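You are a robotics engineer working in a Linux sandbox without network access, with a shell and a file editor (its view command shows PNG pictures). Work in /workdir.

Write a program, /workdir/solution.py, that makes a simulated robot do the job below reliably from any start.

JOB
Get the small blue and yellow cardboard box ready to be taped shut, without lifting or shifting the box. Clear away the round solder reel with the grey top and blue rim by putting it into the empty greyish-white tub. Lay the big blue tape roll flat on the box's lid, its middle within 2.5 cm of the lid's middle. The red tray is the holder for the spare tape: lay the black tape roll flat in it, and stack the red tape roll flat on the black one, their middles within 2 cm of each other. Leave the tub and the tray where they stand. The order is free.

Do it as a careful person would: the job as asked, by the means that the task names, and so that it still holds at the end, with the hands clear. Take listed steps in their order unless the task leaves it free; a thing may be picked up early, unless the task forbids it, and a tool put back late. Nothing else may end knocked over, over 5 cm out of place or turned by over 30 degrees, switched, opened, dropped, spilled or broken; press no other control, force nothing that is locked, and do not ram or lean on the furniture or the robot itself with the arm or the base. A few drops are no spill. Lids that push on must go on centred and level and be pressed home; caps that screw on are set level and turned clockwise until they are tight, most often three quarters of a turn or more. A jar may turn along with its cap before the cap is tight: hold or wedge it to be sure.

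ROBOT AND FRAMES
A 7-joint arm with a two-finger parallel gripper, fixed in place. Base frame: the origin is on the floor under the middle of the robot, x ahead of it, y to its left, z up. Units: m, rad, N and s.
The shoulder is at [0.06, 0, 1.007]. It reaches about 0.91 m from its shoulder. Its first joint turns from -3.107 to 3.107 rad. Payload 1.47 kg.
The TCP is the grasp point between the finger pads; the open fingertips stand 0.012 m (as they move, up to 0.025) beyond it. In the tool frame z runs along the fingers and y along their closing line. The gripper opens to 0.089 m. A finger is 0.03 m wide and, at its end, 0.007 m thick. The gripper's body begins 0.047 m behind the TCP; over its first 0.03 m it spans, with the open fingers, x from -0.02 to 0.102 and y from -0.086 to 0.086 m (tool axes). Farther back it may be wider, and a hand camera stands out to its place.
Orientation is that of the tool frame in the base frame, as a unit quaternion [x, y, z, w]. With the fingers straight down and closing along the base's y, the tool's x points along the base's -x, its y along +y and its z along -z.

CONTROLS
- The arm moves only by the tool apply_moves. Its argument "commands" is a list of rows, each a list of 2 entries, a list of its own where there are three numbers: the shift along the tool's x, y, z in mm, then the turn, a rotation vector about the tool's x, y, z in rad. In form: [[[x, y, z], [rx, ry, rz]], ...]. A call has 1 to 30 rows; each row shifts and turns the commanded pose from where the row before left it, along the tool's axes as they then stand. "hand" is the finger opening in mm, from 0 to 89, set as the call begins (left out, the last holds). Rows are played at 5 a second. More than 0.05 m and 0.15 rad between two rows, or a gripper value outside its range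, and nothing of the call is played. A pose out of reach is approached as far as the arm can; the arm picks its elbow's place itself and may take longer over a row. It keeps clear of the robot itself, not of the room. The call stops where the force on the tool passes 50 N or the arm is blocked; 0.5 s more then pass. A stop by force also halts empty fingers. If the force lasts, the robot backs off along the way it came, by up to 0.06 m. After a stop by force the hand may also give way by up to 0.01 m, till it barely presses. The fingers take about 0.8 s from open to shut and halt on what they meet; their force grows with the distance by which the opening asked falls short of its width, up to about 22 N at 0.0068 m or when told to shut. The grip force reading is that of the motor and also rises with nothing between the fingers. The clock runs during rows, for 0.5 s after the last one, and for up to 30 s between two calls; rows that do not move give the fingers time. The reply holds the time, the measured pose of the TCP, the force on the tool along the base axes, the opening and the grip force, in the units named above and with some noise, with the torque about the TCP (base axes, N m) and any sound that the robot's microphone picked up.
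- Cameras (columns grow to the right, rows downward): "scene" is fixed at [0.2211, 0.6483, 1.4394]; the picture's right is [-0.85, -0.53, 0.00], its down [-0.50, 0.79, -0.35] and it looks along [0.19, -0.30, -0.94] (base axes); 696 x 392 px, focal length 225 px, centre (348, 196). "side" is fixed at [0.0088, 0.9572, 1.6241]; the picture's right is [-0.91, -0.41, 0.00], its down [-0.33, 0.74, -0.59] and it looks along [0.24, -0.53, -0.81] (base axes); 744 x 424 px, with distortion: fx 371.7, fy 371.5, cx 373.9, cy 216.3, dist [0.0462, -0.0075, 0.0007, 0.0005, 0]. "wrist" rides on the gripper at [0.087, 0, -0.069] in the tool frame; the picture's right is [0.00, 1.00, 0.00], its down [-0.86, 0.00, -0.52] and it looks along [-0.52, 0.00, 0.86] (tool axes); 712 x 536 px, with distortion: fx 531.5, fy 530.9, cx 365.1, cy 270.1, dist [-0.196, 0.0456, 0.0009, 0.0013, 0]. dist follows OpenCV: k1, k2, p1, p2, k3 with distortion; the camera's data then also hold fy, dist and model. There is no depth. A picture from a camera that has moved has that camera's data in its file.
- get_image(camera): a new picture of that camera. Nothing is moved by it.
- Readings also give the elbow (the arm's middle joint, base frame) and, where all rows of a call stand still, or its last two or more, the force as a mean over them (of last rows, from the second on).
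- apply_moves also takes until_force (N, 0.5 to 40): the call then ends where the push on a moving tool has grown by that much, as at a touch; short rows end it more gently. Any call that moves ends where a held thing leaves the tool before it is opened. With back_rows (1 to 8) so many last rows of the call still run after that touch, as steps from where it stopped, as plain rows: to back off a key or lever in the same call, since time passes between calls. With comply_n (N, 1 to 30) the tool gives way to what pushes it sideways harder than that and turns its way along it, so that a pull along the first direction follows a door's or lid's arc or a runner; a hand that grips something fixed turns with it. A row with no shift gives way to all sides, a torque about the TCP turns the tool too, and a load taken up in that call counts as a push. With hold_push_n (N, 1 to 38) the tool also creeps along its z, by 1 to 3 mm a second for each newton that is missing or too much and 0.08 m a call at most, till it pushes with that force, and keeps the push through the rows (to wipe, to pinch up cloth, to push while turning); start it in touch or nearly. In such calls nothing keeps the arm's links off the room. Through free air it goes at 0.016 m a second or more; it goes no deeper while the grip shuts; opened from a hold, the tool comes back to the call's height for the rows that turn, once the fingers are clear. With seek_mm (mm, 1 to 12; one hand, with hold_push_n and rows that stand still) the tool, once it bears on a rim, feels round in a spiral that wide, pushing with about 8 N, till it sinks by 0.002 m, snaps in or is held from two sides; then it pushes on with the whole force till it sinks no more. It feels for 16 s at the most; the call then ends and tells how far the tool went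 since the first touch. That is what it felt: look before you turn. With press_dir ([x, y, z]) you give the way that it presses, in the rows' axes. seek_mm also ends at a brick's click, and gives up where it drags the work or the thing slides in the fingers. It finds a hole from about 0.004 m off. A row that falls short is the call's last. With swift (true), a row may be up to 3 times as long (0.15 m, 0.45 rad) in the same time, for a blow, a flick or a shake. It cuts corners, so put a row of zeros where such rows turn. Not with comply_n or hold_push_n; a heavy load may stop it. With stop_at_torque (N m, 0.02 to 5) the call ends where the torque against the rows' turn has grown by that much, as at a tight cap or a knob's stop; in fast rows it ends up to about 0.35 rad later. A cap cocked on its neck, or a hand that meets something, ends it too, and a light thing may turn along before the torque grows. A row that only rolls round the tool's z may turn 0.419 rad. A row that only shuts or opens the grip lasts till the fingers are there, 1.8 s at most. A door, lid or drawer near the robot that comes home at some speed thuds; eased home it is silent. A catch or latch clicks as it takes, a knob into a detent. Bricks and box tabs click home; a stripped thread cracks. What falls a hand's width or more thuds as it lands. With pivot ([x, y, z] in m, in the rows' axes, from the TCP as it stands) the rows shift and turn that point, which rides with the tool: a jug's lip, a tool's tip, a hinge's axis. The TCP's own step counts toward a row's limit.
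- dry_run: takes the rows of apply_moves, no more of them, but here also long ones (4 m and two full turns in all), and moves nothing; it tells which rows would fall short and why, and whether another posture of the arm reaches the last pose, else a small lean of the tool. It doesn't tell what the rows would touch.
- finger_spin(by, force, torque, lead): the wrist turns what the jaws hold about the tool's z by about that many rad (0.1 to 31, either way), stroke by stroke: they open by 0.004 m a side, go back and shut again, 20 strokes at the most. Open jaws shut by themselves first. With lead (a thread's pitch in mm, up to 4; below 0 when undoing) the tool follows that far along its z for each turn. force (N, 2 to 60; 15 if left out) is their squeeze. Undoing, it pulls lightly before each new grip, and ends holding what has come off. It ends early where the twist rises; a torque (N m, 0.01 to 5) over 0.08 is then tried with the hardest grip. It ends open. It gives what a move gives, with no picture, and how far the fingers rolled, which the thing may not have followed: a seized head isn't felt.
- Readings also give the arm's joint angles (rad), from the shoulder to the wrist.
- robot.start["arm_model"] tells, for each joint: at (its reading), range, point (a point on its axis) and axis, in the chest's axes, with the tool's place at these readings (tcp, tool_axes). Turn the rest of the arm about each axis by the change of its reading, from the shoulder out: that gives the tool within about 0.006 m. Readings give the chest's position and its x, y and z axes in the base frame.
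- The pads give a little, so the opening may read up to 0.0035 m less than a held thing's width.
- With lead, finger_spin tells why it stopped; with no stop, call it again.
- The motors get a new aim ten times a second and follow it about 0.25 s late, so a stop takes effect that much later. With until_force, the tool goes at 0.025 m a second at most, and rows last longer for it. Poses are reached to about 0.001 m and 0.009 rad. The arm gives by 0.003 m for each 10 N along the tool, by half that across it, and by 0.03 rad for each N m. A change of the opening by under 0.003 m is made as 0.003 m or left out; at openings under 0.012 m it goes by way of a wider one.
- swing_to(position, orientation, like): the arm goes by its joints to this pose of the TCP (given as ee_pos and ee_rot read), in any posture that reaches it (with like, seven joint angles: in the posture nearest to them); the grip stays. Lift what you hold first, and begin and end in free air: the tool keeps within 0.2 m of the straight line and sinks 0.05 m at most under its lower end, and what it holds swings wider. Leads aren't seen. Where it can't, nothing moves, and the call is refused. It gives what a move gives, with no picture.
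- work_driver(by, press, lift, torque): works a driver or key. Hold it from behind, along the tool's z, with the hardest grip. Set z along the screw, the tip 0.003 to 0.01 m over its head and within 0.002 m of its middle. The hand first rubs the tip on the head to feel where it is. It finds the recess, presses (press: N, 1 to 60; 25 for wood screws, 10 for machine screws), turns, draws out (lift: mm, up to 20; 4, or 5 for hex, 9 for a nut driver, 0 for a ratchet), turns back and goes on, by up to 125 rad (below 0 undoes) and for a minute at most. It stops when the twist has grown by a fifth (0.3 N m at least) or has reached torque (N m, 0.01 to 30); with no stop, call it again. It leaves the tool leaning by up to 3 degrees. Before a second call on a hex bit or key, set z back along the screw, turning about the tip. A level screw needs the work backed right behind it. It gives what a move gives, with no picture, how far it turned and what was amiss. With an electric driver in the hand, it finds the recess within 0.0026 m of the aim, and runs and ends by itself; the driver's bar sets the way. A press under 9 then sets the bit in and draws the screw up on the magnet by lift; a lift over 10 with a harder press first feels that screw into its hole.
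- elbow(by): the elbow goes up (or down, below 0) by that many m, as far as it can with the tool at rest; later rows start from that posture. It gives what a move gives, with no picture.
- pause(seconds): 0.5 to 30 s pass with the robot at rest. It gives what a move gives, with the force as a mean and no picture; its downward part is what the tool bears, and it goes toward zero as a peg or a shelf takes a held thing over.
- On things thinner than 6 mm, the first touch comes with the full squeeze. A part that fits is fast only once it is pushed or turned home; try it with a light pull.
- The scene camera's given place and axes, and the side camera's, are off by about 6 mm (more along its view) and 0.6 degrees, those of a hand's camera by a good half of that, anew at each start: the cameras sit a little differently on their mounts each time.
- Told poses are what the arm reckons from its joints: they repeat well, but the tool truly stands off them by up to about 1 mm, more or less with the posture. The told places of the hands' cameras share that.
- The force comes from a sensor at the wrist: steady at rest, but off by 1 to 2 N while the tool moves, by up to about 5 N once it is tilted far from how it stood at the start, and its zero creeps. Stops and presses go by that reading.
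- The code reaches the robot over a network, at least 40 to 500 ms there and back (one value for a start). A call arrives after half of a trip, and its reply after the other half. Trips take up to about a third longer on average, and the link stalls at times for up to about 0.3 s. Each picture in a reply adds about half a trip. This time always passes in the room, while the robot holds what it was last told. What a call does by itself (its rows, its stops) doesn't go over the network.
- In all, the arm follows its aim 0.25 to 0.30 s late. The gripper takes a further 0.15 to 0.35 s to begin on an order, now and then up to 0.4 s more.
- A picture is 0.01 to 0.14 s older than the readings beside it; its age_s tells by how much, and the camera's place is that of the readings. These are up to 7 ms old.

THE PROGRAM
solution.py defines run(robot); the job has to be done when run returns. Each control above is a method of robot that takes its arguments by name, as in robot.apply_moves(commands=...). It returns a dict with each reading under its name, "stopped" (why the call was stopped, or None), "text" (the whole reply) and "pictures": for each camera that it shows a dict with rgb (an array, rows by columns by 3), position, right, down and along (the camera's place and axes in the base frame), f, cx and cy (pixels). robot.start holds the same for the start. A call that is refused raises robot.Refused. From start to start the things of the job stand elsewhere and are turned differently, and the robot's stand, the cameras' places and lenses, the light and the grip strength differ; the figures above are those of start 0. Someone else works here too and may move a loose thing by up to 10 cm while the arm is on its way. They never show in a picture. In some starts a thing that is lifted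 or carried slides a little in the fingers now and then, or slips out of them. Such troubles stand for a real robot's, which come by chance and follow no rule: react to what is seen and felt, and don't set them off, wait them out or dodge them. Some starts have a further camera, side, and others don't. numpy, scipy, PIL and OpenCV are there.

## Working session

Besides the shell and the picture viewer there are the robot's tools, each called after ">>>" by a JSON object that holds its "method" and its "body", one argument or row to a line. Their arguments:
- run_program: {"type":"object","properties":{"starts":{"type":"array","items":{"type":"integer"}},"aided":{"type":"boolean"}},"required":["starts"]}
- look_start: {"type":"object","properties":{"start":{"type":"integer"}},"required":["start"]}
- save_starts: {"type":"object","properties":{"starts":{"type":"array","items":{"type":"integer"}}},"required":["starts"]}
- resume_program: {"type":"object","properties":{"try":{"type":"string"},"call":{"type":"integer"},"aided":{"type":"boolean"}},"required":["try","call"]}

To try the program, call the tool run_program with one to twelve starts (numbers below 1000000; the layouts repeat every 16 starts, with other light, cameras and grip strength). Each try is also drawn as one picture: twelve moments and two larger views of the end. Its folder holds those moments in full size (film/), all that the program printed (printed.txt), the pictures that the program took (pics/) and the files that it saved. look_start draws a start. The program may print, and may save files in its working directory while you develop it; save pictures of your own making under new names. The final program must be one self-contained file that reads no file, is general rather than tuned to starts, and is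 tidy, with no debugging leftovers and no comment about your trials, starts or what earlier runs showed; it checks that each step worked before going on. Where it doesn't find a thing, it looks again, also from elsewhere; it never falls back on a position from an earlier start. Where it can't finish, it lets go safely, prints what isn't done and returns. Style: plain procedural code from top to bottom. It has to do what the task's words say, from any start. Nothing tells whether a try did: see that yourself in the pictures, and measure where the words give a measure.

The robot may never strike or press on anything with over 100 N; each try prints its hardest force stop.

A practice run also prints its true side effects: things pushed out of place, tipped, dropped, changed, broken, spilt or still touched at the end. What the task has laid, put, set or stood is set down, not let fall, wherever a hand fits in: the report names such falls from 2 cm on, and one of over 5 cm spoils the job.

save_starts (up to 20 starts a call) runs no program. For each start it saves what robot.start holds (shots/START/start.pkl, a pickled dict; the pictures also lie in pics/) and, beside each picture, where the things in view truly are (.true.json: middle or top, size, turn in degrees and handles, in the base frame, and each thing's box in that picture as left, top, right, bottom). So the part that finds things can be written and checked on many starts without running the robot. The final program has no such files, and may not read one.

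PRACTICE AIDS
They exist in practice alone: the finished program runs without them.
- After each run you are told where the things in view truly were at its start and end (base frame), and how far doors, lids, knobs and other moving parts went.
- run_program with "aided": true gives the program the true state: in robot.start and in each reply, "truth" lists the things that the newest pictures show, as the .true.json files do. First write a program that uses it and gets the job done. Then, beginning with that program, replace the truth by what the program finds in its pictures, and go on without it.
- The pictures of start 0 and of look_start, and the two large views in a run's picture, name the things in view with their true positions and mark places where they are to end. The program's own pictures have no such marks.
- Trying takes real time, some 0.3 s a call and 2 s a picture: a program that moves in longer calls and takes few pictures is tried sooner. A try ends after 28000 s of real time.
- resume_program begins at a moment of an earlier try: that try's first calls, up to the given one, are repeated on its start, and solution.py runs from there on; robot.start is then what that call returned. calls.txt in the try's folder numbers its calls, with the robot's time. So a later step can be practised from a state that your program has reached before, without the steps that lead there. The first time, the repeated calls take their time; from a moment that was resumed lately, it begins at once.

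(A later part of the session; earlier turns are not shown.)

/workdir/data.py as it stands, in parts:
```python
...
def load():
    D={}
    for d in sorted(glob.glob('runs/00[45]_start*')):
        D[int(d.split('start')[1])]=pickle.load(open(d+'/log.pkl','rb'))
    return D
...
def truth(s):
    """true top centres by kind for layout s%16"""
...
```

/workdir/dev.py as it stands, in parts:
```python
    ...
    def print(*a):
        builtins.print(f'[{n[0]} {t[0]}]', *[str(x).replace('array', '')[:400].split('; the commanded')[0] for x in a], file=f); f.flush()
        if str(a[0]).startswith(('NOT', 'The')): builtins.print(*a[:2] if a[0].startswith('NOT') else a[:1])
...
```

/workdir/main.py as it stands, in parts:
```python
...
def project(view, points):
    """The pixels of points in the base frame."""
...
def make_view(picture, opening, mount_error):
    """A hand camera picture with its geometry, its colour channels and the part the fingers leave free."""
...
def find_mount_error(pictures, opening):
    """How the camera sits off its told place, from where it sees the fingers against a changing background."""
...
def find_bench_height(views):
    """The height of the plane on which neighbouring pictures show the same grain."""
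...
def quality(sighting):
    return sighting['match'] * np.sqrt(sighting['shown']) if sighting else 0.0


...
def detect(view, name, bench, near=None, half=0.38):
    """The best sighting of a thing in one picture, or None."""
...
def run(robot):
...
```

```bash
cd /workdir && cat > dv.sh <<'E'
#!/bin/bash
# dv.sh run from to
grep -v "  carry\|mount" runs/$1/dbg.txt | sed -n "${2:-1},${3:-60}p" | sed 's/\[0., 0., 1.\]/up/; s/  */ /g; s/[()]//g; s/stopped in row [0-9]*: the force on the tool changed by as much as was asked/TOUCH/' | cut -c1-130
E
chmod +x dv.sh; echo 50; ./dv.sh 009_start50 1 22; echo 51; ./dv.sh 009_start51 1 45; echo 52;  ./dv.sh 009_start52 1 40
```

```text
50
[11 24.7] sight tray: [0.4 , 0.4257, 0.7373], up, 1.0, 1.0
[11 24.7] plan black: [0.35 0. 0. ] clear 0.07
[16 31.4] sight black: [0.6995, 0.2316, 0.7393], up, 1.0, 1.0
[19 35.6] sight black: [0.6998, 0.2313, 0.7393], up, 1.0, 1.0
[25 46.0] The black left the fingers. [0.427 0.393 0.79 0.832 0.002] 0.0 dropped on purpose
[29 51.0] sight black: [0.4117, 0.4096, 0.743 ], up, 1.0, 1.0
[29 51.0] plan black: [0.69 0. 0. ] clear 0.008
[34 56.4] sight black: [0.4123, 0.4096, 0.7434], up, 1.0, 1.0
[37 60.4] sight black: [0.4126, 0.4096, 0.7433], up, 1.0, 1.0
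[42 69.3] hold black: [-0.0009 -0.0014 0.0067] [-0. 0. -1.] 1.0, 1.0 0.0636
[42 69.3] sight tray: [0.3435, 0.4369, 0.7383], up, 0.75, 0.54
[45 71.7] hold black: [-0.0012 -0.0014 0.0067] [-0. 0. -1.] 1.0, 1.0 0.0636
[45 71.7] sight tray: None
[48 74.0] hold black: [-0.0016 -0.0014 0.0067] [-0. -0. -1.] 1.0, 1.0 0.0631
[48 74.0] sight tray: [0.3306, 0.3806, 0.7372], up, 0.67, 0.59
[51 76.4] hold black: [-0.0018 -0.0014 0.0067] [-0. -0. -1.] 1.0, 1.0 0.0631
[51 76.4] sight tray: [0.3181, 0.3056, 0.7373], up, 0.62, 0.64
[55 85.3] lowered [0.1 0.3 0.2] [0.1, -0.1, -0.6] 0.0629 TOUCH
[61 93.4] sight black: [0.408 , 0.4109, 0.7435], up, 1.0, 1.0
[61 93.4] plan black: [0.87 0. 0. ] clear 0.056
[66 99.0] sight black: [0.4088, 0.4106, 0.7433], up, 1.0, 1.0
[69 102.9] sight black: [0.4093, 0.4104, 0.7431], up, 1.0, 1.0
51
[11 26.6] sight tray: [0.4088, 0.3626, 0.7376], up, 1.0, 1.0
[11 26.6] plan black: [0.2 0. 0. ] clear 0.088
[16 34.8] sight black: [0.626 , 0.1116, 0.7388], up, 1.0, 1.0
[19 39.3] sight black: [0.6696, 0.0507, 0.739 ], up, 1.0, 0.52
[19 39.3] grip failed False False 0.0801 TOUCH
[24 45.8] sight black: [0.6701, 0.052 , 0.7388], up, 1.0, 1.0
[24 45.8] plan black: [0.09 0. 0. ] clear 0.157
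[29 52.1] sight black: [0.6699, 0.0512, 0.7388], up, 1.0, 1.0
[32 56.9] sight black: [0.6699, 0.0512, 0.7388], up, 1.0, 1.0
[38 71.6] The black left the fingers. [0.446 0.302 0.91 0.239 0. ] 0.0 dropped on purpose
[42 76.7] sight black: [0.4872, 0.2263, 0.7589], up, 1.0, 1.0
[42 76.7] plan black: [0.84 0.65 0. ] clear 0.003
[47 83.2] sight black: [0.4886, 0.2259, 0.7573], up, 1.0, 1.0
[50 87.6] sight black: [0.489 , 0.2255, 0.7573], up, 1.0, 1.0
[55 96.0] hold black: [0.0046 0.0003 0.0157] [ 0.61 0.01 -0.8 ] 0.99, 1.0 0.0603
[55 96.0] sight tray: [0.4085, 0.3626, 0.7371], up, 1.0, 0.6
[59 110.1] lowered [0.4 0.5 2.9] [-0.5, -0.2, 1.7] 0.06 TOUCH
[65 118.5] sight black: [0.4075, 0.3624, 0.7432], up, 1.0, 1.0
[65 118.5] plan red: [0.64 0.3 0. ] clear -0.008
[70 125.4] sight red: [0.5039, 0.2101, 0.7387], up, 0.99, 1.0
[70 125.4] plan red: [0.79 0.25 0. ] clear -0.005
[76 133.2] sight red: [0.5039, 0.2103, 0.7385], up, 0.99, 1.0
[79 137.9] sight red: [0.5038, 0.2102, 0.7387], up, 1.0, 0.98
[85 149.7] The red left the fingers. [0.408 0.313 0.91 0.602 0.254] 0.0 dropped on purpose
[89 153.9] sight red: [0.4363, 0.2267, 0.7389], up, 1.0, 1.0
[89 153.9] plan red: [-0.33 0.2 0. ] clear 0.011
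[94 162.1] sight red: [0.4371, 0.2261, 0.7385], up, 0.99, 1.0
[97 166.8] sight red: [0.4372, 0.2262, 0.7385], up, 0.99, 1.0
[102 175.9] hold red: [0.0029 0.0003 0.0078] [ 0.2 0. -0.98] 0.95, 0.89 0.0621
[102 175.9] sight black: [0.4075, 0.3624, 0.7429], up, 1.0, 1.0
[105 187.4] lowered [-0.2 -0.5 -0.6] [-0.4, -0.2, 0.7] 0.0621 TOUCH
[111 195.5] sight red: [0.4064, 0.3626, 0.7615], up, 0.89, 1.0
[111 195.5] plan reel: [1.06 0.25 0. ] clear 0.016
[116 201.8] sight reel: [0.3183, 0.4595, 0.7738], up, 0.93, 1.0
[119 206.0] sight reel: [0.3185, 0.4593, 0.7736], up, 0.87, 1.0
[125 215.7] The reel left the fingers. [0.287 0.486 0.808 1.124 0.248] 0.0 dropped on purpose
[129 220.3] sight reel: None
[131 223.1] sight reel: None
[162 271.0] plan blue: [1.46 0. 1. ] clear 0.039
[167 283.9] sight blue: [0.129 , 0.5934, 0.7499], up, 0.98, 0.91
[170 288.9] sight blue: [0.1292, 0.5936, 0.7499], up, 0.88, 0.61
[176 299.2] The blue left the fingers. [ 0.249 0.484 0.816 1.124 -0.001] 0.0 dropped on purpose
[180 304.4] sight blue: [0.2611, 0.4776, 0.7779], [-0.07, 0.06, 1. ], 0.94, 1.0
[180 304.4] plan blue: [0.82 0. 1. ] clear 0.017
[185 312.5] sight blue: [0.2613, 0.4766, 0.7783], [-0.07, 0.06, 1. ], 0.98, 0.9
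52
[12 29.6] sight tray: [0.3972, 0.3829, 0.737 ], up, 1.0, 1.0
[12 29.6] plan black: [1.21 0.15 0. ] clear 0.026
[17 36.0] sight black: [0.6136, 0.4598, 0.7382], up, 1.0, 1.0
[20 40.2] sight black: [0.6134, 0.4601, 0.7382], up, 1.0, 1.0
[27 51.6] The black left the fingers. [0.435 0.371 0.789 0.843 0.151] 0.0 dropped on purpose
[31 56.0] sight black: [0.4201, 0.3852, 0.7421], up, 1.0, 1.0
[31 56.0] plan black: [2.04 0. 0. ] clear 0.01
[36 64.0] sight black: [0.4211, 0.3862, 0.7429], up, 1.0, 1.0
[39 68.2] sight black: [0.4207, 0.3862, 0.7426], up, 1.0, 1.0
[44 79.9] hold black: [ 0.0019 -0.0016 0.0078] [ 0.01 -0. -1. ] 1.0, 1.0 0.0647
[44 79.9] sight tray: [0.3884, 0.3834, 0.7375], up, 0.7, 0.61
[47 86.2] lowered [ 0.7 -0.6 0.4] [-0.1, -0.3, 0.6] 0.0647 TOUCH
[53 93.7] sight black: [0.3901, 0.3816, 0.7426], up, 1.0, 1.0
[53 93.7] plan red: [0.42 0. 0. ] clear 0.111
[58 100.0] sight red: [0.5568, 0.2248, 0.7383], up, 0.99, 1.0
[61 104.2] sight red: [0.6412, 0.1954, 0.7382], up, 1.0, 0.42
[61 104.2] grip failed True False 0.08 None
[66 110.0] sight red: [0.6413, 0.1945, 0.7381], up, 0.98, 1.0
[66 110.0] plan red: [0.32 0. 0. ] clear 0.19
[71 115.4] sight red: [0.6412, 0.1953, 0.7385], up, 0.98, 1.0
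[74 119.5] sight red: [0.6413, 0.1954, 0.7382], up, 0.94, 1.0
[80 130.2] The red left the fingers. [ 0.432 0.336 0.804 0.752 -0.001] 0.0 dropped on purpose
[84 134.9] sight red: [0.4426, 0.3259, 0.7387], up, 0.97, 1.0
[84 134.9] plan red: [2.45 0.6 0. ] clear 0.013
[89 144.0] sight red: [0.4439, 0.3265, 0.7379], up, 1.0, 1.0
[92 148.2] sight red: [0.4436, 0.3265, 0.7378], up, 1.0, 1.0
[97 157.1] hold red: [ 0.005 -0.0001 0.0151] [ 0.57 -0.01 -0.82] 0.99, 0.9 0.0612
[97 157.1] sight black: [0.39 , 0.3822, 0.7417], up, 1.0, 0.67
[100 163.9] lowered [-0.1 -0.2 -0.1] [-0.1, 0.2, 0.5] 0.0612 TOUCH
[106 171.6] sight red: [0.3899, 0.3806, 0.7612], up, 0.9, 1.0
[106 171.6] plan reel: [1.09 0.45 0. ] clear 0.018
[111 177.6] sight reel: [0.3532, 0.5643, 0.7735], up, 0.99, 1.0
[114 181.3] sight reel: [0.3532, 0.5649, 0.7731], up, 0.94, 1.0
[120 190.1] The reel left the fingers. [0.315 0.58 0.807 1.144 0.444] 0.0 dropped on purpose
[123 194.5] !! None [0.5, 0.4, 0.2] 0.0887 ['out of reach, approached as far as the arm can: row 2 row 2: the arm is stretched; sh
[124 195.3] !! None [0.0, 0.2, 0.2] 0.0887 ['out of reach, approached as far as the arm can: row 1 row 1: the arm is stretched; sh
[125 195.3] sight reel: None
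[127 197.8] sight reel: None
[137 213.2] !! None [0.0, 0.5, 0.6] 0.0887 ['out of reach, approached as far as the arm can: row 3 row 3: the arm is stretched; sh
[138 214.1] !! None [-0.2, -0.2, 0.2] 0.0887 ['out of reach, approached as far as the arm can: row 1 row 1: the arm is stretched; 
```

```bash
cd /workdir && cat mont.py; for s in 49 50 51 52; do ls runs/009_start$s/pics | grep wrist.png | cut -c1-3 | tr '\n' ' '; echo; done
```

```text
import pickle,sys,numpy as np,cv2
for cam in ['scene','side','wrist']:
    for part in range(2):
        ims=[]
        for s in range(part*8,part*8+8):
            d=pickle.load(open(f'shots/{s}/start.pkl','rb'))
            im=d['pictures'][cam]['rgb'][:,:,::-1].copy()
            cv2.putText(im,str(s),(5,25),0,1,(0,255,255),2)
            ims.append(im)
        if cam=='wrist':
            M=np.vstack([np.hstack(ims[i:i+4]) for i in range(0,8,4)]); M=cv2.resize(M,None,fx=.7,fy=.7,interpolation=cv2.INTER_AREA)
        else: M=np.vstack([np.hstack(ims[i:i+2]) for i in range(0,8,2)])
        cv2.imwrite(f'tmp/m_{cam}{part}.png',M)
000 005 008 010 013 016 022 026 039 046 050 056 069 075 079 092 098 102 113 116 119 121 124 126 129 131 133 136 138 140 143 145 147 149 152 158 161 173 179 182 188 198 200 203 205 208 210 212 214 216 219 221 223 225 227 229 232 234 236 
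000 004 006 009 011 014 020 024 036 042 046 052 056 059 062 075 081 085 091 095 098 101 113 119 123 129 132 147 152 156 173 179 182 199 204 208 218 224 227 232 242 247 252 255 266 271 274 280 285 288 294 303 309 312 328 333 336 353 358 361 377 382 385 401 407 410 426 431 434 449 451 453 458 461 466 472 475 480 485 488 493 499 502 507 512 515 520 525 529 543 545 547 
000 004 006 009 011 014 020 024 030 036 039 053 059 063 069 082 088 095 098 110 116 120 126 136 142 145 156 159 162 164 167 169 171 173 176 178 180 182 185 187 189 191 193 199 202 213 219 222 227 237 239 242 245 247 249 251 253 255 258 260 262 264 266 268 270 273 275 
000 005 007 010 012 015 021 025 038 044 048 055 066 072 076 082 087 091 103 109 112 118 129 134 138 150 152 156 158 160 163 166 169 172 176 179 181 183 186 188 190 192 201 209 218 226 235 243 246 249 251 253 255 259 262 265 268 271 274 276 278 280 282 284 293 301 309 318 326 334 337 340 342 344 346 349 352 356 359 362 364 366 368 370 372 375 383 391 400 408 416 424 
```

```bash
cd /workdir && grep mount runs/009_start51/dbg.txt; ./dv.sh 009_start49 1 48 | grep -v "plan\|hold"; cat > mm.py <<'E'
import sys,cv2,numpy as np
ims=[]
for a in sys.argv[1:]:
    r,n=a.split(':')
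    im=cv2.imread(f'runs/{r}/pics/{int(n):03d}_wrist.png'); cv2.putText(im,a,(5,25),0,0.8,(0,255,255),2); ims.append(im)
c=2 if len(ims)<=4 else 3
while len(ims)%c: ims.append(ims[0]*0)
M=np.vstack([np.hstack(ims[i:i+c]) for i in range(0,len(ims),c)])
s=min(1,1500/M.shape[1]); cv2.imwrite('tmp/mm.png',cv2.resize(M,None,fx=s,fy=s,interpolation=cv2.INTER_AREA))
E
python mm.py 009_start51:156 009_start52:150 009_start49:113 009_start49:116
```

```text
[9 14.8] mount [-0.0031 -0.0001  0.0021] bench 0.712 {'black': [0.626, 0.113, 0.733], 'red': [0.498, 0.219, 0.735], 'blue': [0.126, 0.594, 0.756], 'reel': [0.316, 0.46, 0.769], 'tub': [0.074, 0.753, 0.78], 'box': [0.316, 0.46, 0.746], 'tray': [0.408, 0.365, 0.739], 'red-capped bottle': [0.481, 0.486, 0.865], 'blue-capped bottle': [0.503, 0.262, 0.864]}
[12 33.3] sight tray: [0.5161, 0.3345, 0.7374], up, 1.0, 1.0
[17 41.7] sight black: [0.7149, 0.1419, 0.7388], up, 1.0, 1.0
[20 46.8] sight black: [0.7155, 0.1419, 0.7387], up, 1.0, 1.0
[26 59.4] The black left the fingers. [ 0.553 0.285 0.79 0.138 -0.004] 0.0 dropped on purpose
[30 65.8] sight black: [0.5553, 0.2588, 0.747 ], [ 0.11, -0.32, 0.94], 1.0, 1.0
[35 76.1] sight black: [0.5568, 0.259 , 0.7476], [ 0.11, -0.32, 0.94], 1.0, 1.0
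[38 81.2] sight black: [0.5566, 0.2591, 0.7473], [ 0.11, -0.32, 0.94], 1.0, 1.0
[43 91.3] sight tray: [0.5162, 0.3347, 0.7362], up, 1.0, 0.69
[46 98.4] lowered [-0.1 -0. 6.6] [-0.2, -0.4, 0.1] 0.06 TOUCH
[52 107.8] sight black: [0.5137, 0.3331, 0.7438], up, 1.0, 1.0
[57 115.3] sight red: [0.7167, 0.3521, 0.7386], up, 1.0, 1.0
[60 120.3] sight red: [0.7165, 0.3523, 0.7385], up, 0.99, 1.0
[67 133.9] The red left the fingers. [0.516 0.318 0.808 0.388 0.196] 0.0 dropped on purpose
[71 139.4] sight red: [0.5166, 0.3224, 0.7617], up, 0.93, 1.0
[76 147.3] sight reel: [0.3879, 0.4583, 0.774 ], up, 0.95, 1.0
[79 152.0] sight reel: [0.388 , 0.4583, 0.7738], up, 0.9, 1.0
[85 163.5] The reel left the fingers. [0.356 0.494 0.837 1.223 0.002] 0.0 dropped on purpose
[89 169.1] sight reel: None
[91 172.2] sight reel: None
[127 238.9] sight blue: [0.212 , 0.4719, 0.75 ], up, 0.98, 0.9
[130 244.4] sight blue: [0.2123, 0.4727, 0.7502], up, 0.91, 0.62
[137 256.0] The blue left the fingers. [0.35 0.438 0.813 1.168 0.002] 0.0 dropped on purpose
[141 261.7] sight blue: [0.3137, 0.4448, 0.7679], [-0.44, -0.09, 0.9 ], 0.95, 1.0
[146 271.8] sight blue: [0.3139, 0.4456, 0.7673], [-0.44, -0.09, 0.9 ], 0.96, 0.69
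[149 277.2] sight blue: [0.314 , 0.4454, 0.7672], [-0.44, -0.09, 0.9 ], 0.98, 0.66
[154 286.0] sight box: [0.3871, 0.4589, 0.7486], up, 0.95, 0.5
[157 293.8] lowered [-0.2 -0.3 1.4] [-0.1, -0.6, -1.8] 0.0244 TOUCH
[163 302.6] sight blue: [0.3857, 0.4582, 0.7805], up, 0.93, 1.0
[165 305.5] sight red: [0.5165, 0.3229, 0.7617], up, 0.93, 1.0
[198 366.6] sight blue: [0.3865, 0.4579, 0.7802], up, 0.94, 1.0
[200 369.7] Done: lay the black tape in the tray
[200 369.7] Done: stack the red tape on the black one
[200 369.7] NOT done: put the solder reel into the tub
[200 369.7] Done: lay the blue roll on the box
```

View /workdir/tmp/mm.png

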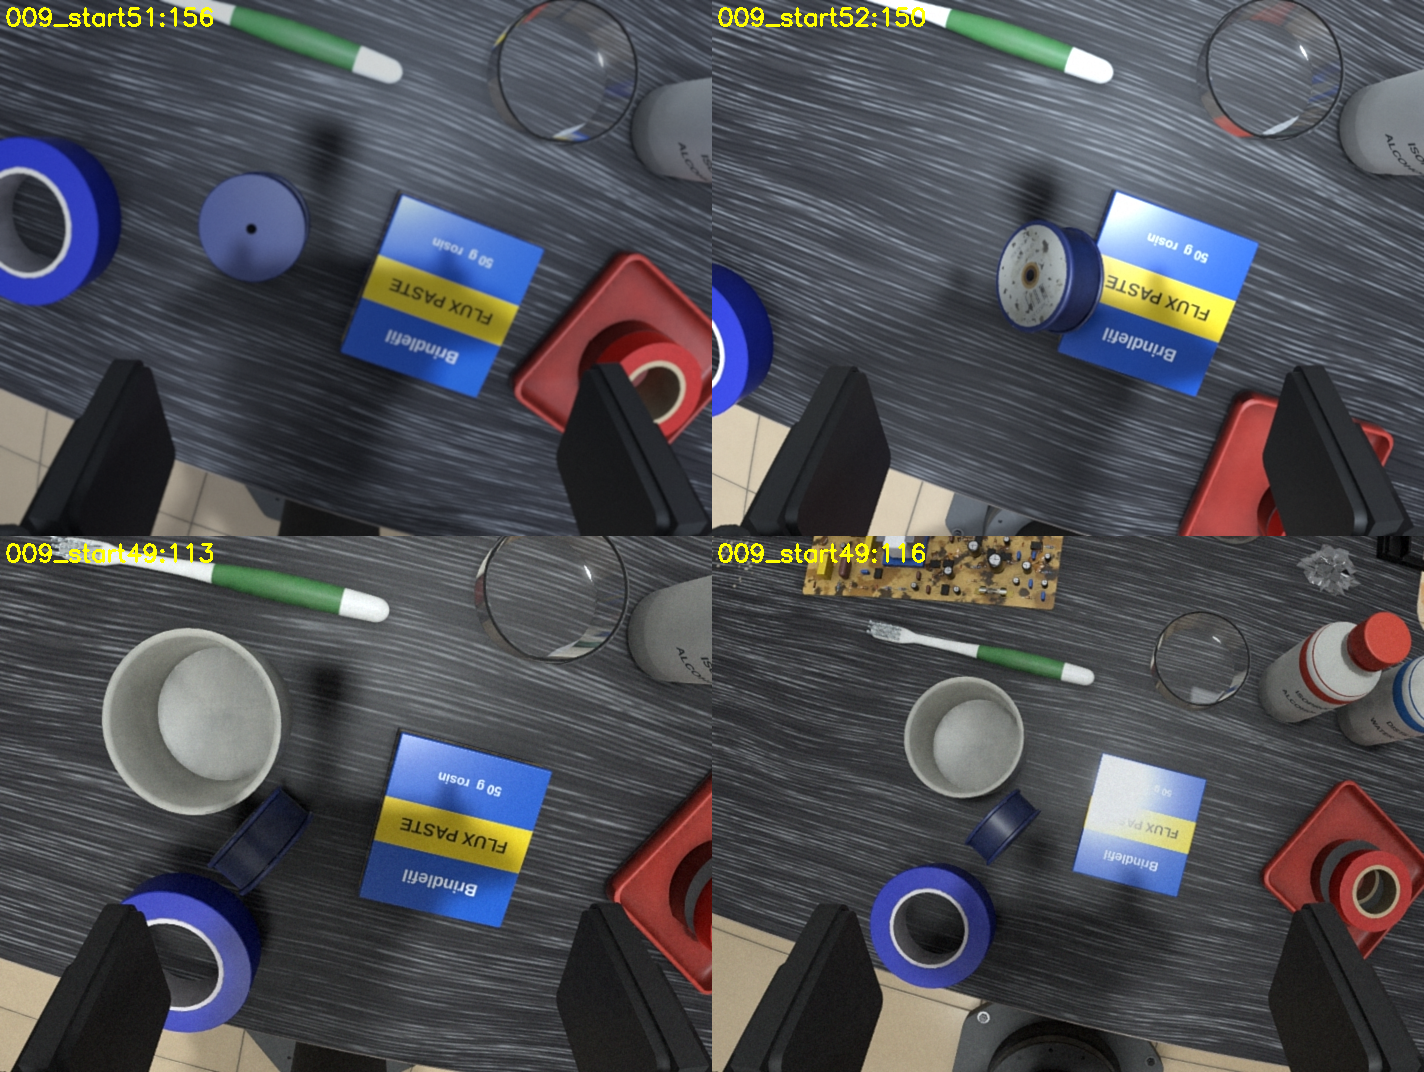

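```bash
cd /workdir && cat data.py | head -40; cat runs/009_start51/pics/004_wrist.json; ls shots/3 shots/3/pics; python - <<'E'
import json
print(json.load(open('/workdir/runs/009_start51/pics/156_wrist.json')).keys())
E
ls runs/009_start51 runs/009_start51/pics | head -20
```

```text
import pickle,glob,numpy as np
def load():
    D={}
    for d in sorted(glob.glob('runs/00[45]_start*')):
        D[int(d.split('start')[1])]=pickle.load(open(d+'/log.pkl','rb'))
    return D
import json
def truth(s):
    """true top centres by kind for layout s%16"""
    T={}
    for c in ['scene','wrist','side']:
        for t in json.load(open(f'shots/{s%16}/pics/000_{c}.true.json'))['things']:
            if 'top' in t: T['tray']=(np.r_[t['top'][:2],0.738],t['yaw'])
            k={'solder reel':'reel','white parts tub':'tub','blue tape roll':'blue','flux paste box':'box'}.get(t['name'])
            if k: T[k]=(np.r_[t['centre'][:2],t['foot_top_z'][1]],t['yaw'])
    tp=[t for t in json.load(open(f'shots/{s%16}/pics/000_scene.true.json'))['things'] if t['name']=='insulating tape']
    T['black']=(np.r_[tp[0]['centre'][:2],0.739],0); T['red']=(np.r_[tp[1]['centre'][:2],0.739],0)
    b=T['box'][0]
    T['bottles']=[np.array([b[0]+0.1625,b[1]+0.028,0.871]),np.array([b[0]+0.212,b[1]-0.0212,0.871])]
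    return T
{"position": [0.0613, 0.599, 1.2214], "right": [1.0, -0.0019, -0.0038], "down": [-0.0019, -1.0, 0.002], "along": [-0.0038, -0.002, -1.0], "f": 531.5, "cx": 365.1, "cy": 270.1, "fy": 530.9, "dist": [-0.196, 0.0456, 0.0009, 0.0013, 0], "model": "radial", "age_s": 0.044}shots/3:
pics
start.pkl

shots/3/pics:
000_scene.json
000_scene.png
000_scene.true.json
000_side.json
000_side.png
000_side.true.json
000_wrist.json
000_wrist.png
000_wrist.true.json
dict_keys(['position', 'right', 'down', 'along', 'f', 'cx', 'cy', 'fy', 'dist', 'model', 'age_s'])
runs/009_start51:
calls.txt
dbg.txt
film
film.png
pics
printed.txt
solution.py

runs/009_start51/pics:
000_scene.json
000_scene.png
000_side.json
000_side.png
000_wrist.json
000_wrist.png
004_wrist.json
004_wrist.png
006_wrist.json
006_wrist.png
```

```bash
cd /workdir && cat > off.py <<'E'
import glob,json,re,numpy as np,cv2,importlib,builtins
from data import truth
import main as M
M.print=lambda *a,**k:None
def pic(run,n):
    p=json.load(open(f'runs/{run}/pics/{int(n):03d}_wrist.json'))
    p={k:(np.array(v,float) if isinstance(v,list) else v) for k,v in p.items()}
    p['rgb']=cv2.imread(f'runs/{run}/pics/{int(n):03d}_wrist.png')[:,:,::-1].copy(); return p
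def nums(run): return [int(f.split('/')[-1][:3]) for f in sorted(glob.glob(f'runs/{run}/pics/*_wrist.png'))][1:]
def runs(pat='0*'): return [r.split('/')[-1] for r in sorted(glob.glob(f'runs/{pat}_start*')) if int(r.split('/')[-1][:3])>=6]
def mount(run): return M.find_mount_error([pic(run,n) for n in nums(run)[:4]],0.0887)
def TT(run):
    T=truth(int(run.split('start')[1])); b=T.pop('bottles'); T={k:v[0] for k,v in T.items()}
    T['red-capped bottle'],T['blue-capped bottle']=b; return T
E
cat > tmp/sv.py <<'E'
import sys; sys.path.insert(0,'/workdir')
from off import *
from multiprocessing import Pool
cv2.setNumThreads(1)
def one(run):
    P=[pic(run,n) for n in nums(run)[:4]]; me=M.find_mount_error(P,0.0887); V=[M.make_view(p,0.0887,me) for p in P]
    b=M.find_bench_height(V); T=TT(run); out=[f'{run} bench {b:.3f}']
    for name in T:
        D=[M.detect(v,name,b) for v in V]
        good=[round(M.quality(d),2) for d in D if d and np.linalg.norm((d['place']-T[name])[:2])<0.02]
        bad=[(round(M.quality(d),2),d['place'].round(2).tolist()) for d in D if d and np.linalg.norm((d['place']-T[name])[:2])>=0.02]
        if bad or max(good,default=0)<0.8: out.append(f'   {name} good {good} bad {bad}')
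    return '\n'.join(out)
np.set_printoptions(legacy='1.25')
with Pool(8) as p: print('\n'.join(p.map(one,runs())))
E
nproc; time python tmp/sv.py
```

```text
2
006_start32 bench 0.727
007_start33 bench 0.721
007_start34 bench 0.718
007_start35 bench 0.721
007_start36 bench 0.720
   tray good [0.85, 1.0, 0.6] bad [(0.5, [0.37, 0.82, 0.74])]
007_start37 bench 0.719
   red-capped bottle good [1.0, 0.98] bad [(0.45, [0.54, 0.31, 0.87])]
007_start38 bench 0.723
007_start39 bench 0.722
007_start40 bench 0.718
   blue-capped bottle good [0.7, 0.75] bad []
008_start41 bench 0.718
008_start42 bench 0.722
008_start43 bench 0.719
   blue-capped bottle good [1.0] bad [(1.0, [0.45, 0.38, 0.87])]
008_start44 bench 0.721
   blue-capped bottle good [0.65] bad []
008_start45 bench 0.721
008_start46 bench 0.720
   red-capped bottle good [0.98, 0.96] bad [(0.48, [0.47, 0.25, 0.87])]
   blue-capped bottle good [0.62, 0.56] bad [(0.77, [0.57, 0.21, 0.87])]
008_start47 bench 0.719
   reel good [0.79, 0.79] bad []
008_start48 bench 0.720
   reel good [0.64, 0.75] bad []
009_start49 bench 0.721
009_start50 bench 0.718
009_start51 bench 0.712
   reel good [0.67] bad []
   blue-capped bottle good [0.66] bad [(1.0, [0.5, 0.26, 0.86]), (1.0, [0.54, 0.2, 0.86])]
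009_start52 bench 0.723
real	1m36.937s
user	3m1.232s
sys	0m9.719s
```

```bash
cd /workdir && cat > tmp/bt.py <<'E'
import sys; sys.path.insert(0,'/workdir')
from off import *
ims=[]
for run in runs():
    P=[pic(run,n) for n in nums(run)[:4]]; T=TT(run); row=[]
    for p in P:
        v=M.make_view(p,0.0887,np.zeros(3)); c=(T['red-capped bottle']+T['blue-capped bottle'])/2; u=M.project(v,c-[0,0,0.03])
        if 20<u[0]<690 and 20<u[1]<516:
            ims.append(cv2.getRectSubPix(p['rgb'],(230,200),(float(u[0]),float(u[1])))[:,:,::-1].copy()); cv2.putText(ims[-1],run[-2:],(2,14),0,.5,(0,255,255),1)
ims=ims[-36:]
cv2.imwrite('tmp/mm.png',np.vstack([np.hstack(ims[i:i+6]) for i in range(0,36,6)]))
E
python tmp/bt.py
```

```text
Traceback (most recent call last):
  File "/workdir/tmp/bt.py", line 11, in <module>
    cv2.imwrite('tmp/mm.png',np.vstack([np.hstack(ims[i:i+6]) for i in range(0,36,6)]))
                             ~~~~~~~~~^^^^^^^^^^^^^^^^^^^^^^^^^^^^^^^^^^^^^^^^^^^^^^^^
ValueError: all the input array dimensions except for the concatenation axis must match exactly, but along dimension 1, the array at index 0 has size 1380 and the array at index 5 has size 1150
```

View /workdir/tmp/mm.png

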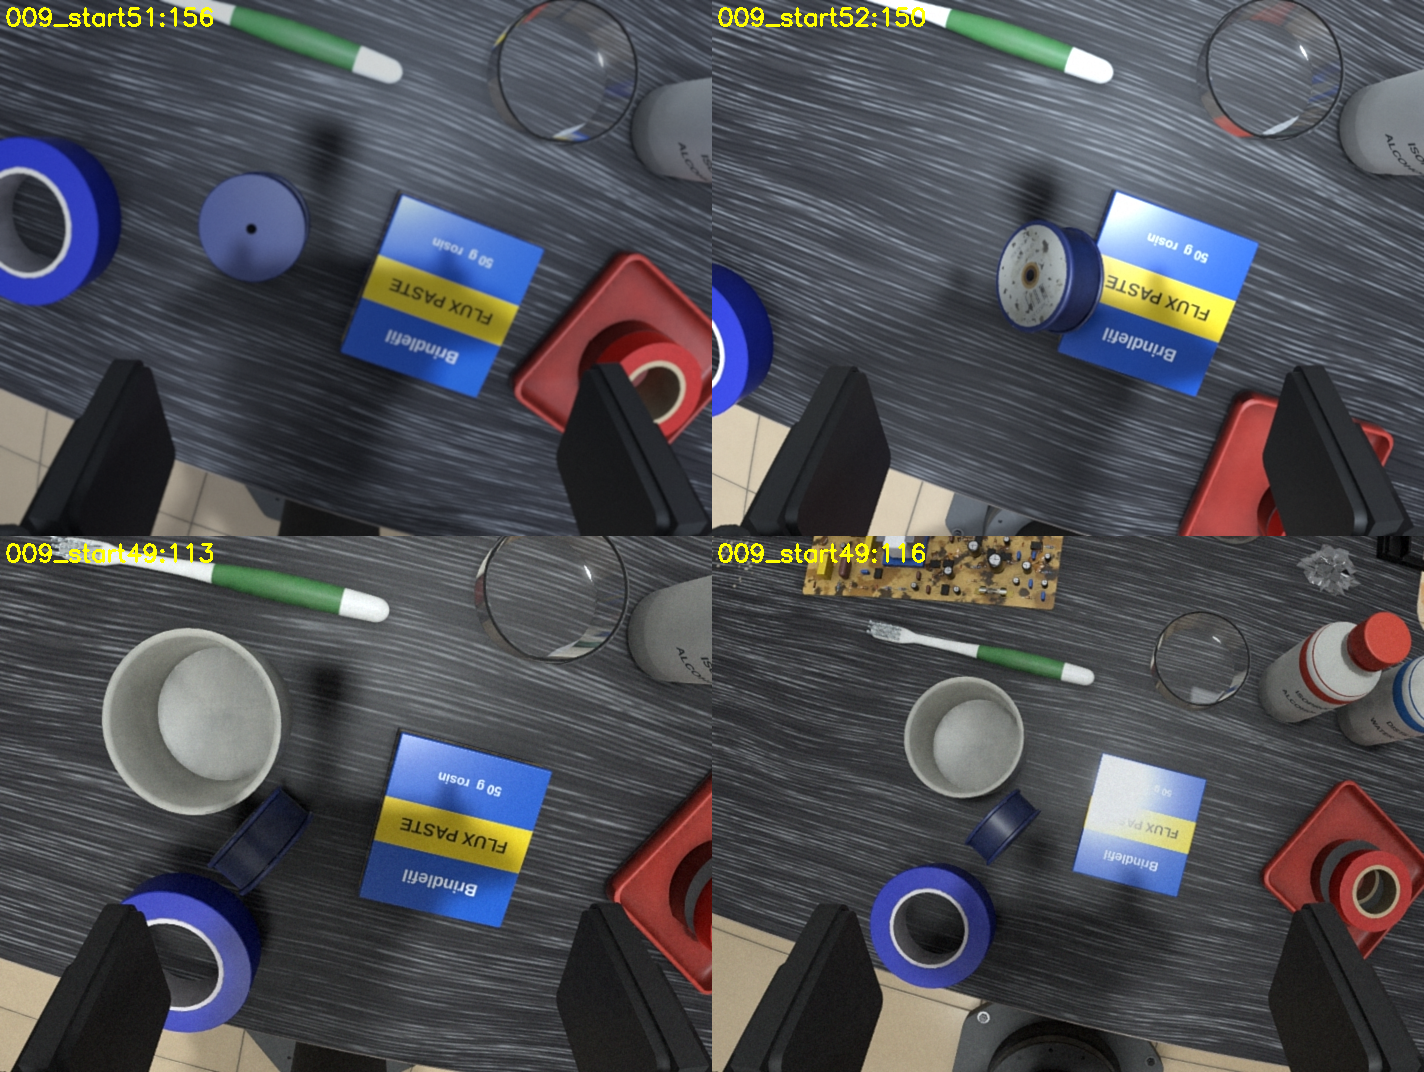

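```bash
cd /workdir && sed -i 's/ims=ims\[-36:\]/ims=ims[-30:]/; s/range(0,36,6)/range(0,30,6)/' tmp/bt.py && python tmp/bt.py
```

```text
(no output)
```

View /workdir/tmp/mm.png

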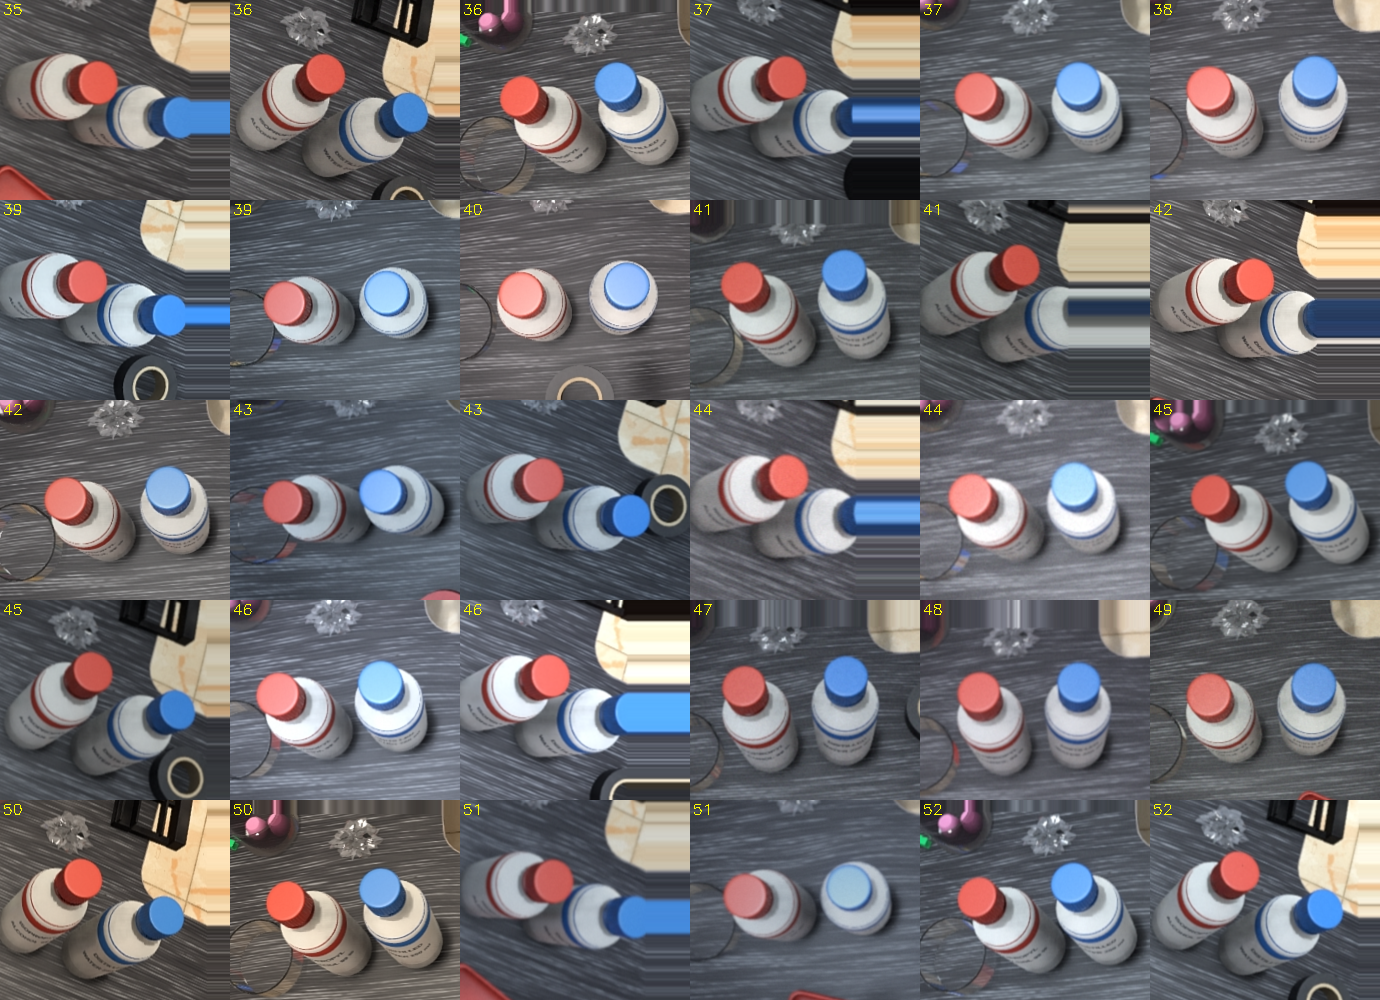

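```bash
cd /workdir && grep "!!" runs/009_start52/dbg.txt | cut -c1-220 | head -4; grep -c "!!" runs/009_start52/dbg.txt; sed -n '118,126p' runs/009_start52/calls.txt; python - <<'E'
import cv2,numpy as np,json
a=cv2.imread('runs/009_start49/pics/113_wrist.png')[230:380,185:335]; a=cv2.resize(np.clip(a*2.0,0,255).astype(np.uint8),None,fx=3,fy=3,interpolation=cv2.INTER_CUBIC)
b=cv2.imread('runs/009_start49/pics/113_wrist.png')[230:380,185:335].astype(np.float32); b=cv2.GaussianBlur(b,(0,0),.7); b=b[...,0]-np.maximum(b[...,1],b[...,2]); print(np.percentile(b,[5,25,50,75,90]))
b=cv2.cvtColor(cv2.resize(np.clip(b*6,0,255).astype(np.uint8),None,fx=3,fy=3),cv2.COLOR_GRAY2BGR)
f=cv2.imread('runs/009_start52/film.png')[:600]
cv2.imwrite('tmp/mm.png',np.vstack([f,np.hstack([a,b,np.zeros((450,f.shape[1]-900,3),np.uint8)])]))
E
```

```text
[123 194.5] !! None [0.5, 0.4, 0.2] 0.0887 ['out of reach, approached as far as the arm can: row 2 (row 2: the arm is stretched; short by 0.007 m']
[124 195.3] !! None [0.0, 0.2, 0.2] 0.0887 ['out of reach, approached as far as the arm can: row 1 (row 1: the arm is stretched; short by 0.007 m']
[137 213.2] !! None [0.0, 0.5, 0.6] 0.0887 ['out of reach, approached as far as the arm can: row 3 (row 3: the arm is stretched; short by 0.011 m']
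[138 214.1] !! None [-0.2, -0.2, 0.2] 0.0887 ['out of reach, approached as far as the arm can: row 1 (row 1: the arm is stretched; short by 0.019 m']
104
118 187.0 s apply_moves
119 188.4 s apply_moves
120 190.1 s apply_moves
121 191.6 s apply_moves
122 193.4 s apply_moves
123 194.5 s apply_moves
124 195.3 s apply_moves
125 195.5 s get_image
126 197.8 s apply_moves
[-6.93752975  0.07677555  1.57935333 12.18960238 21.41329193]
```

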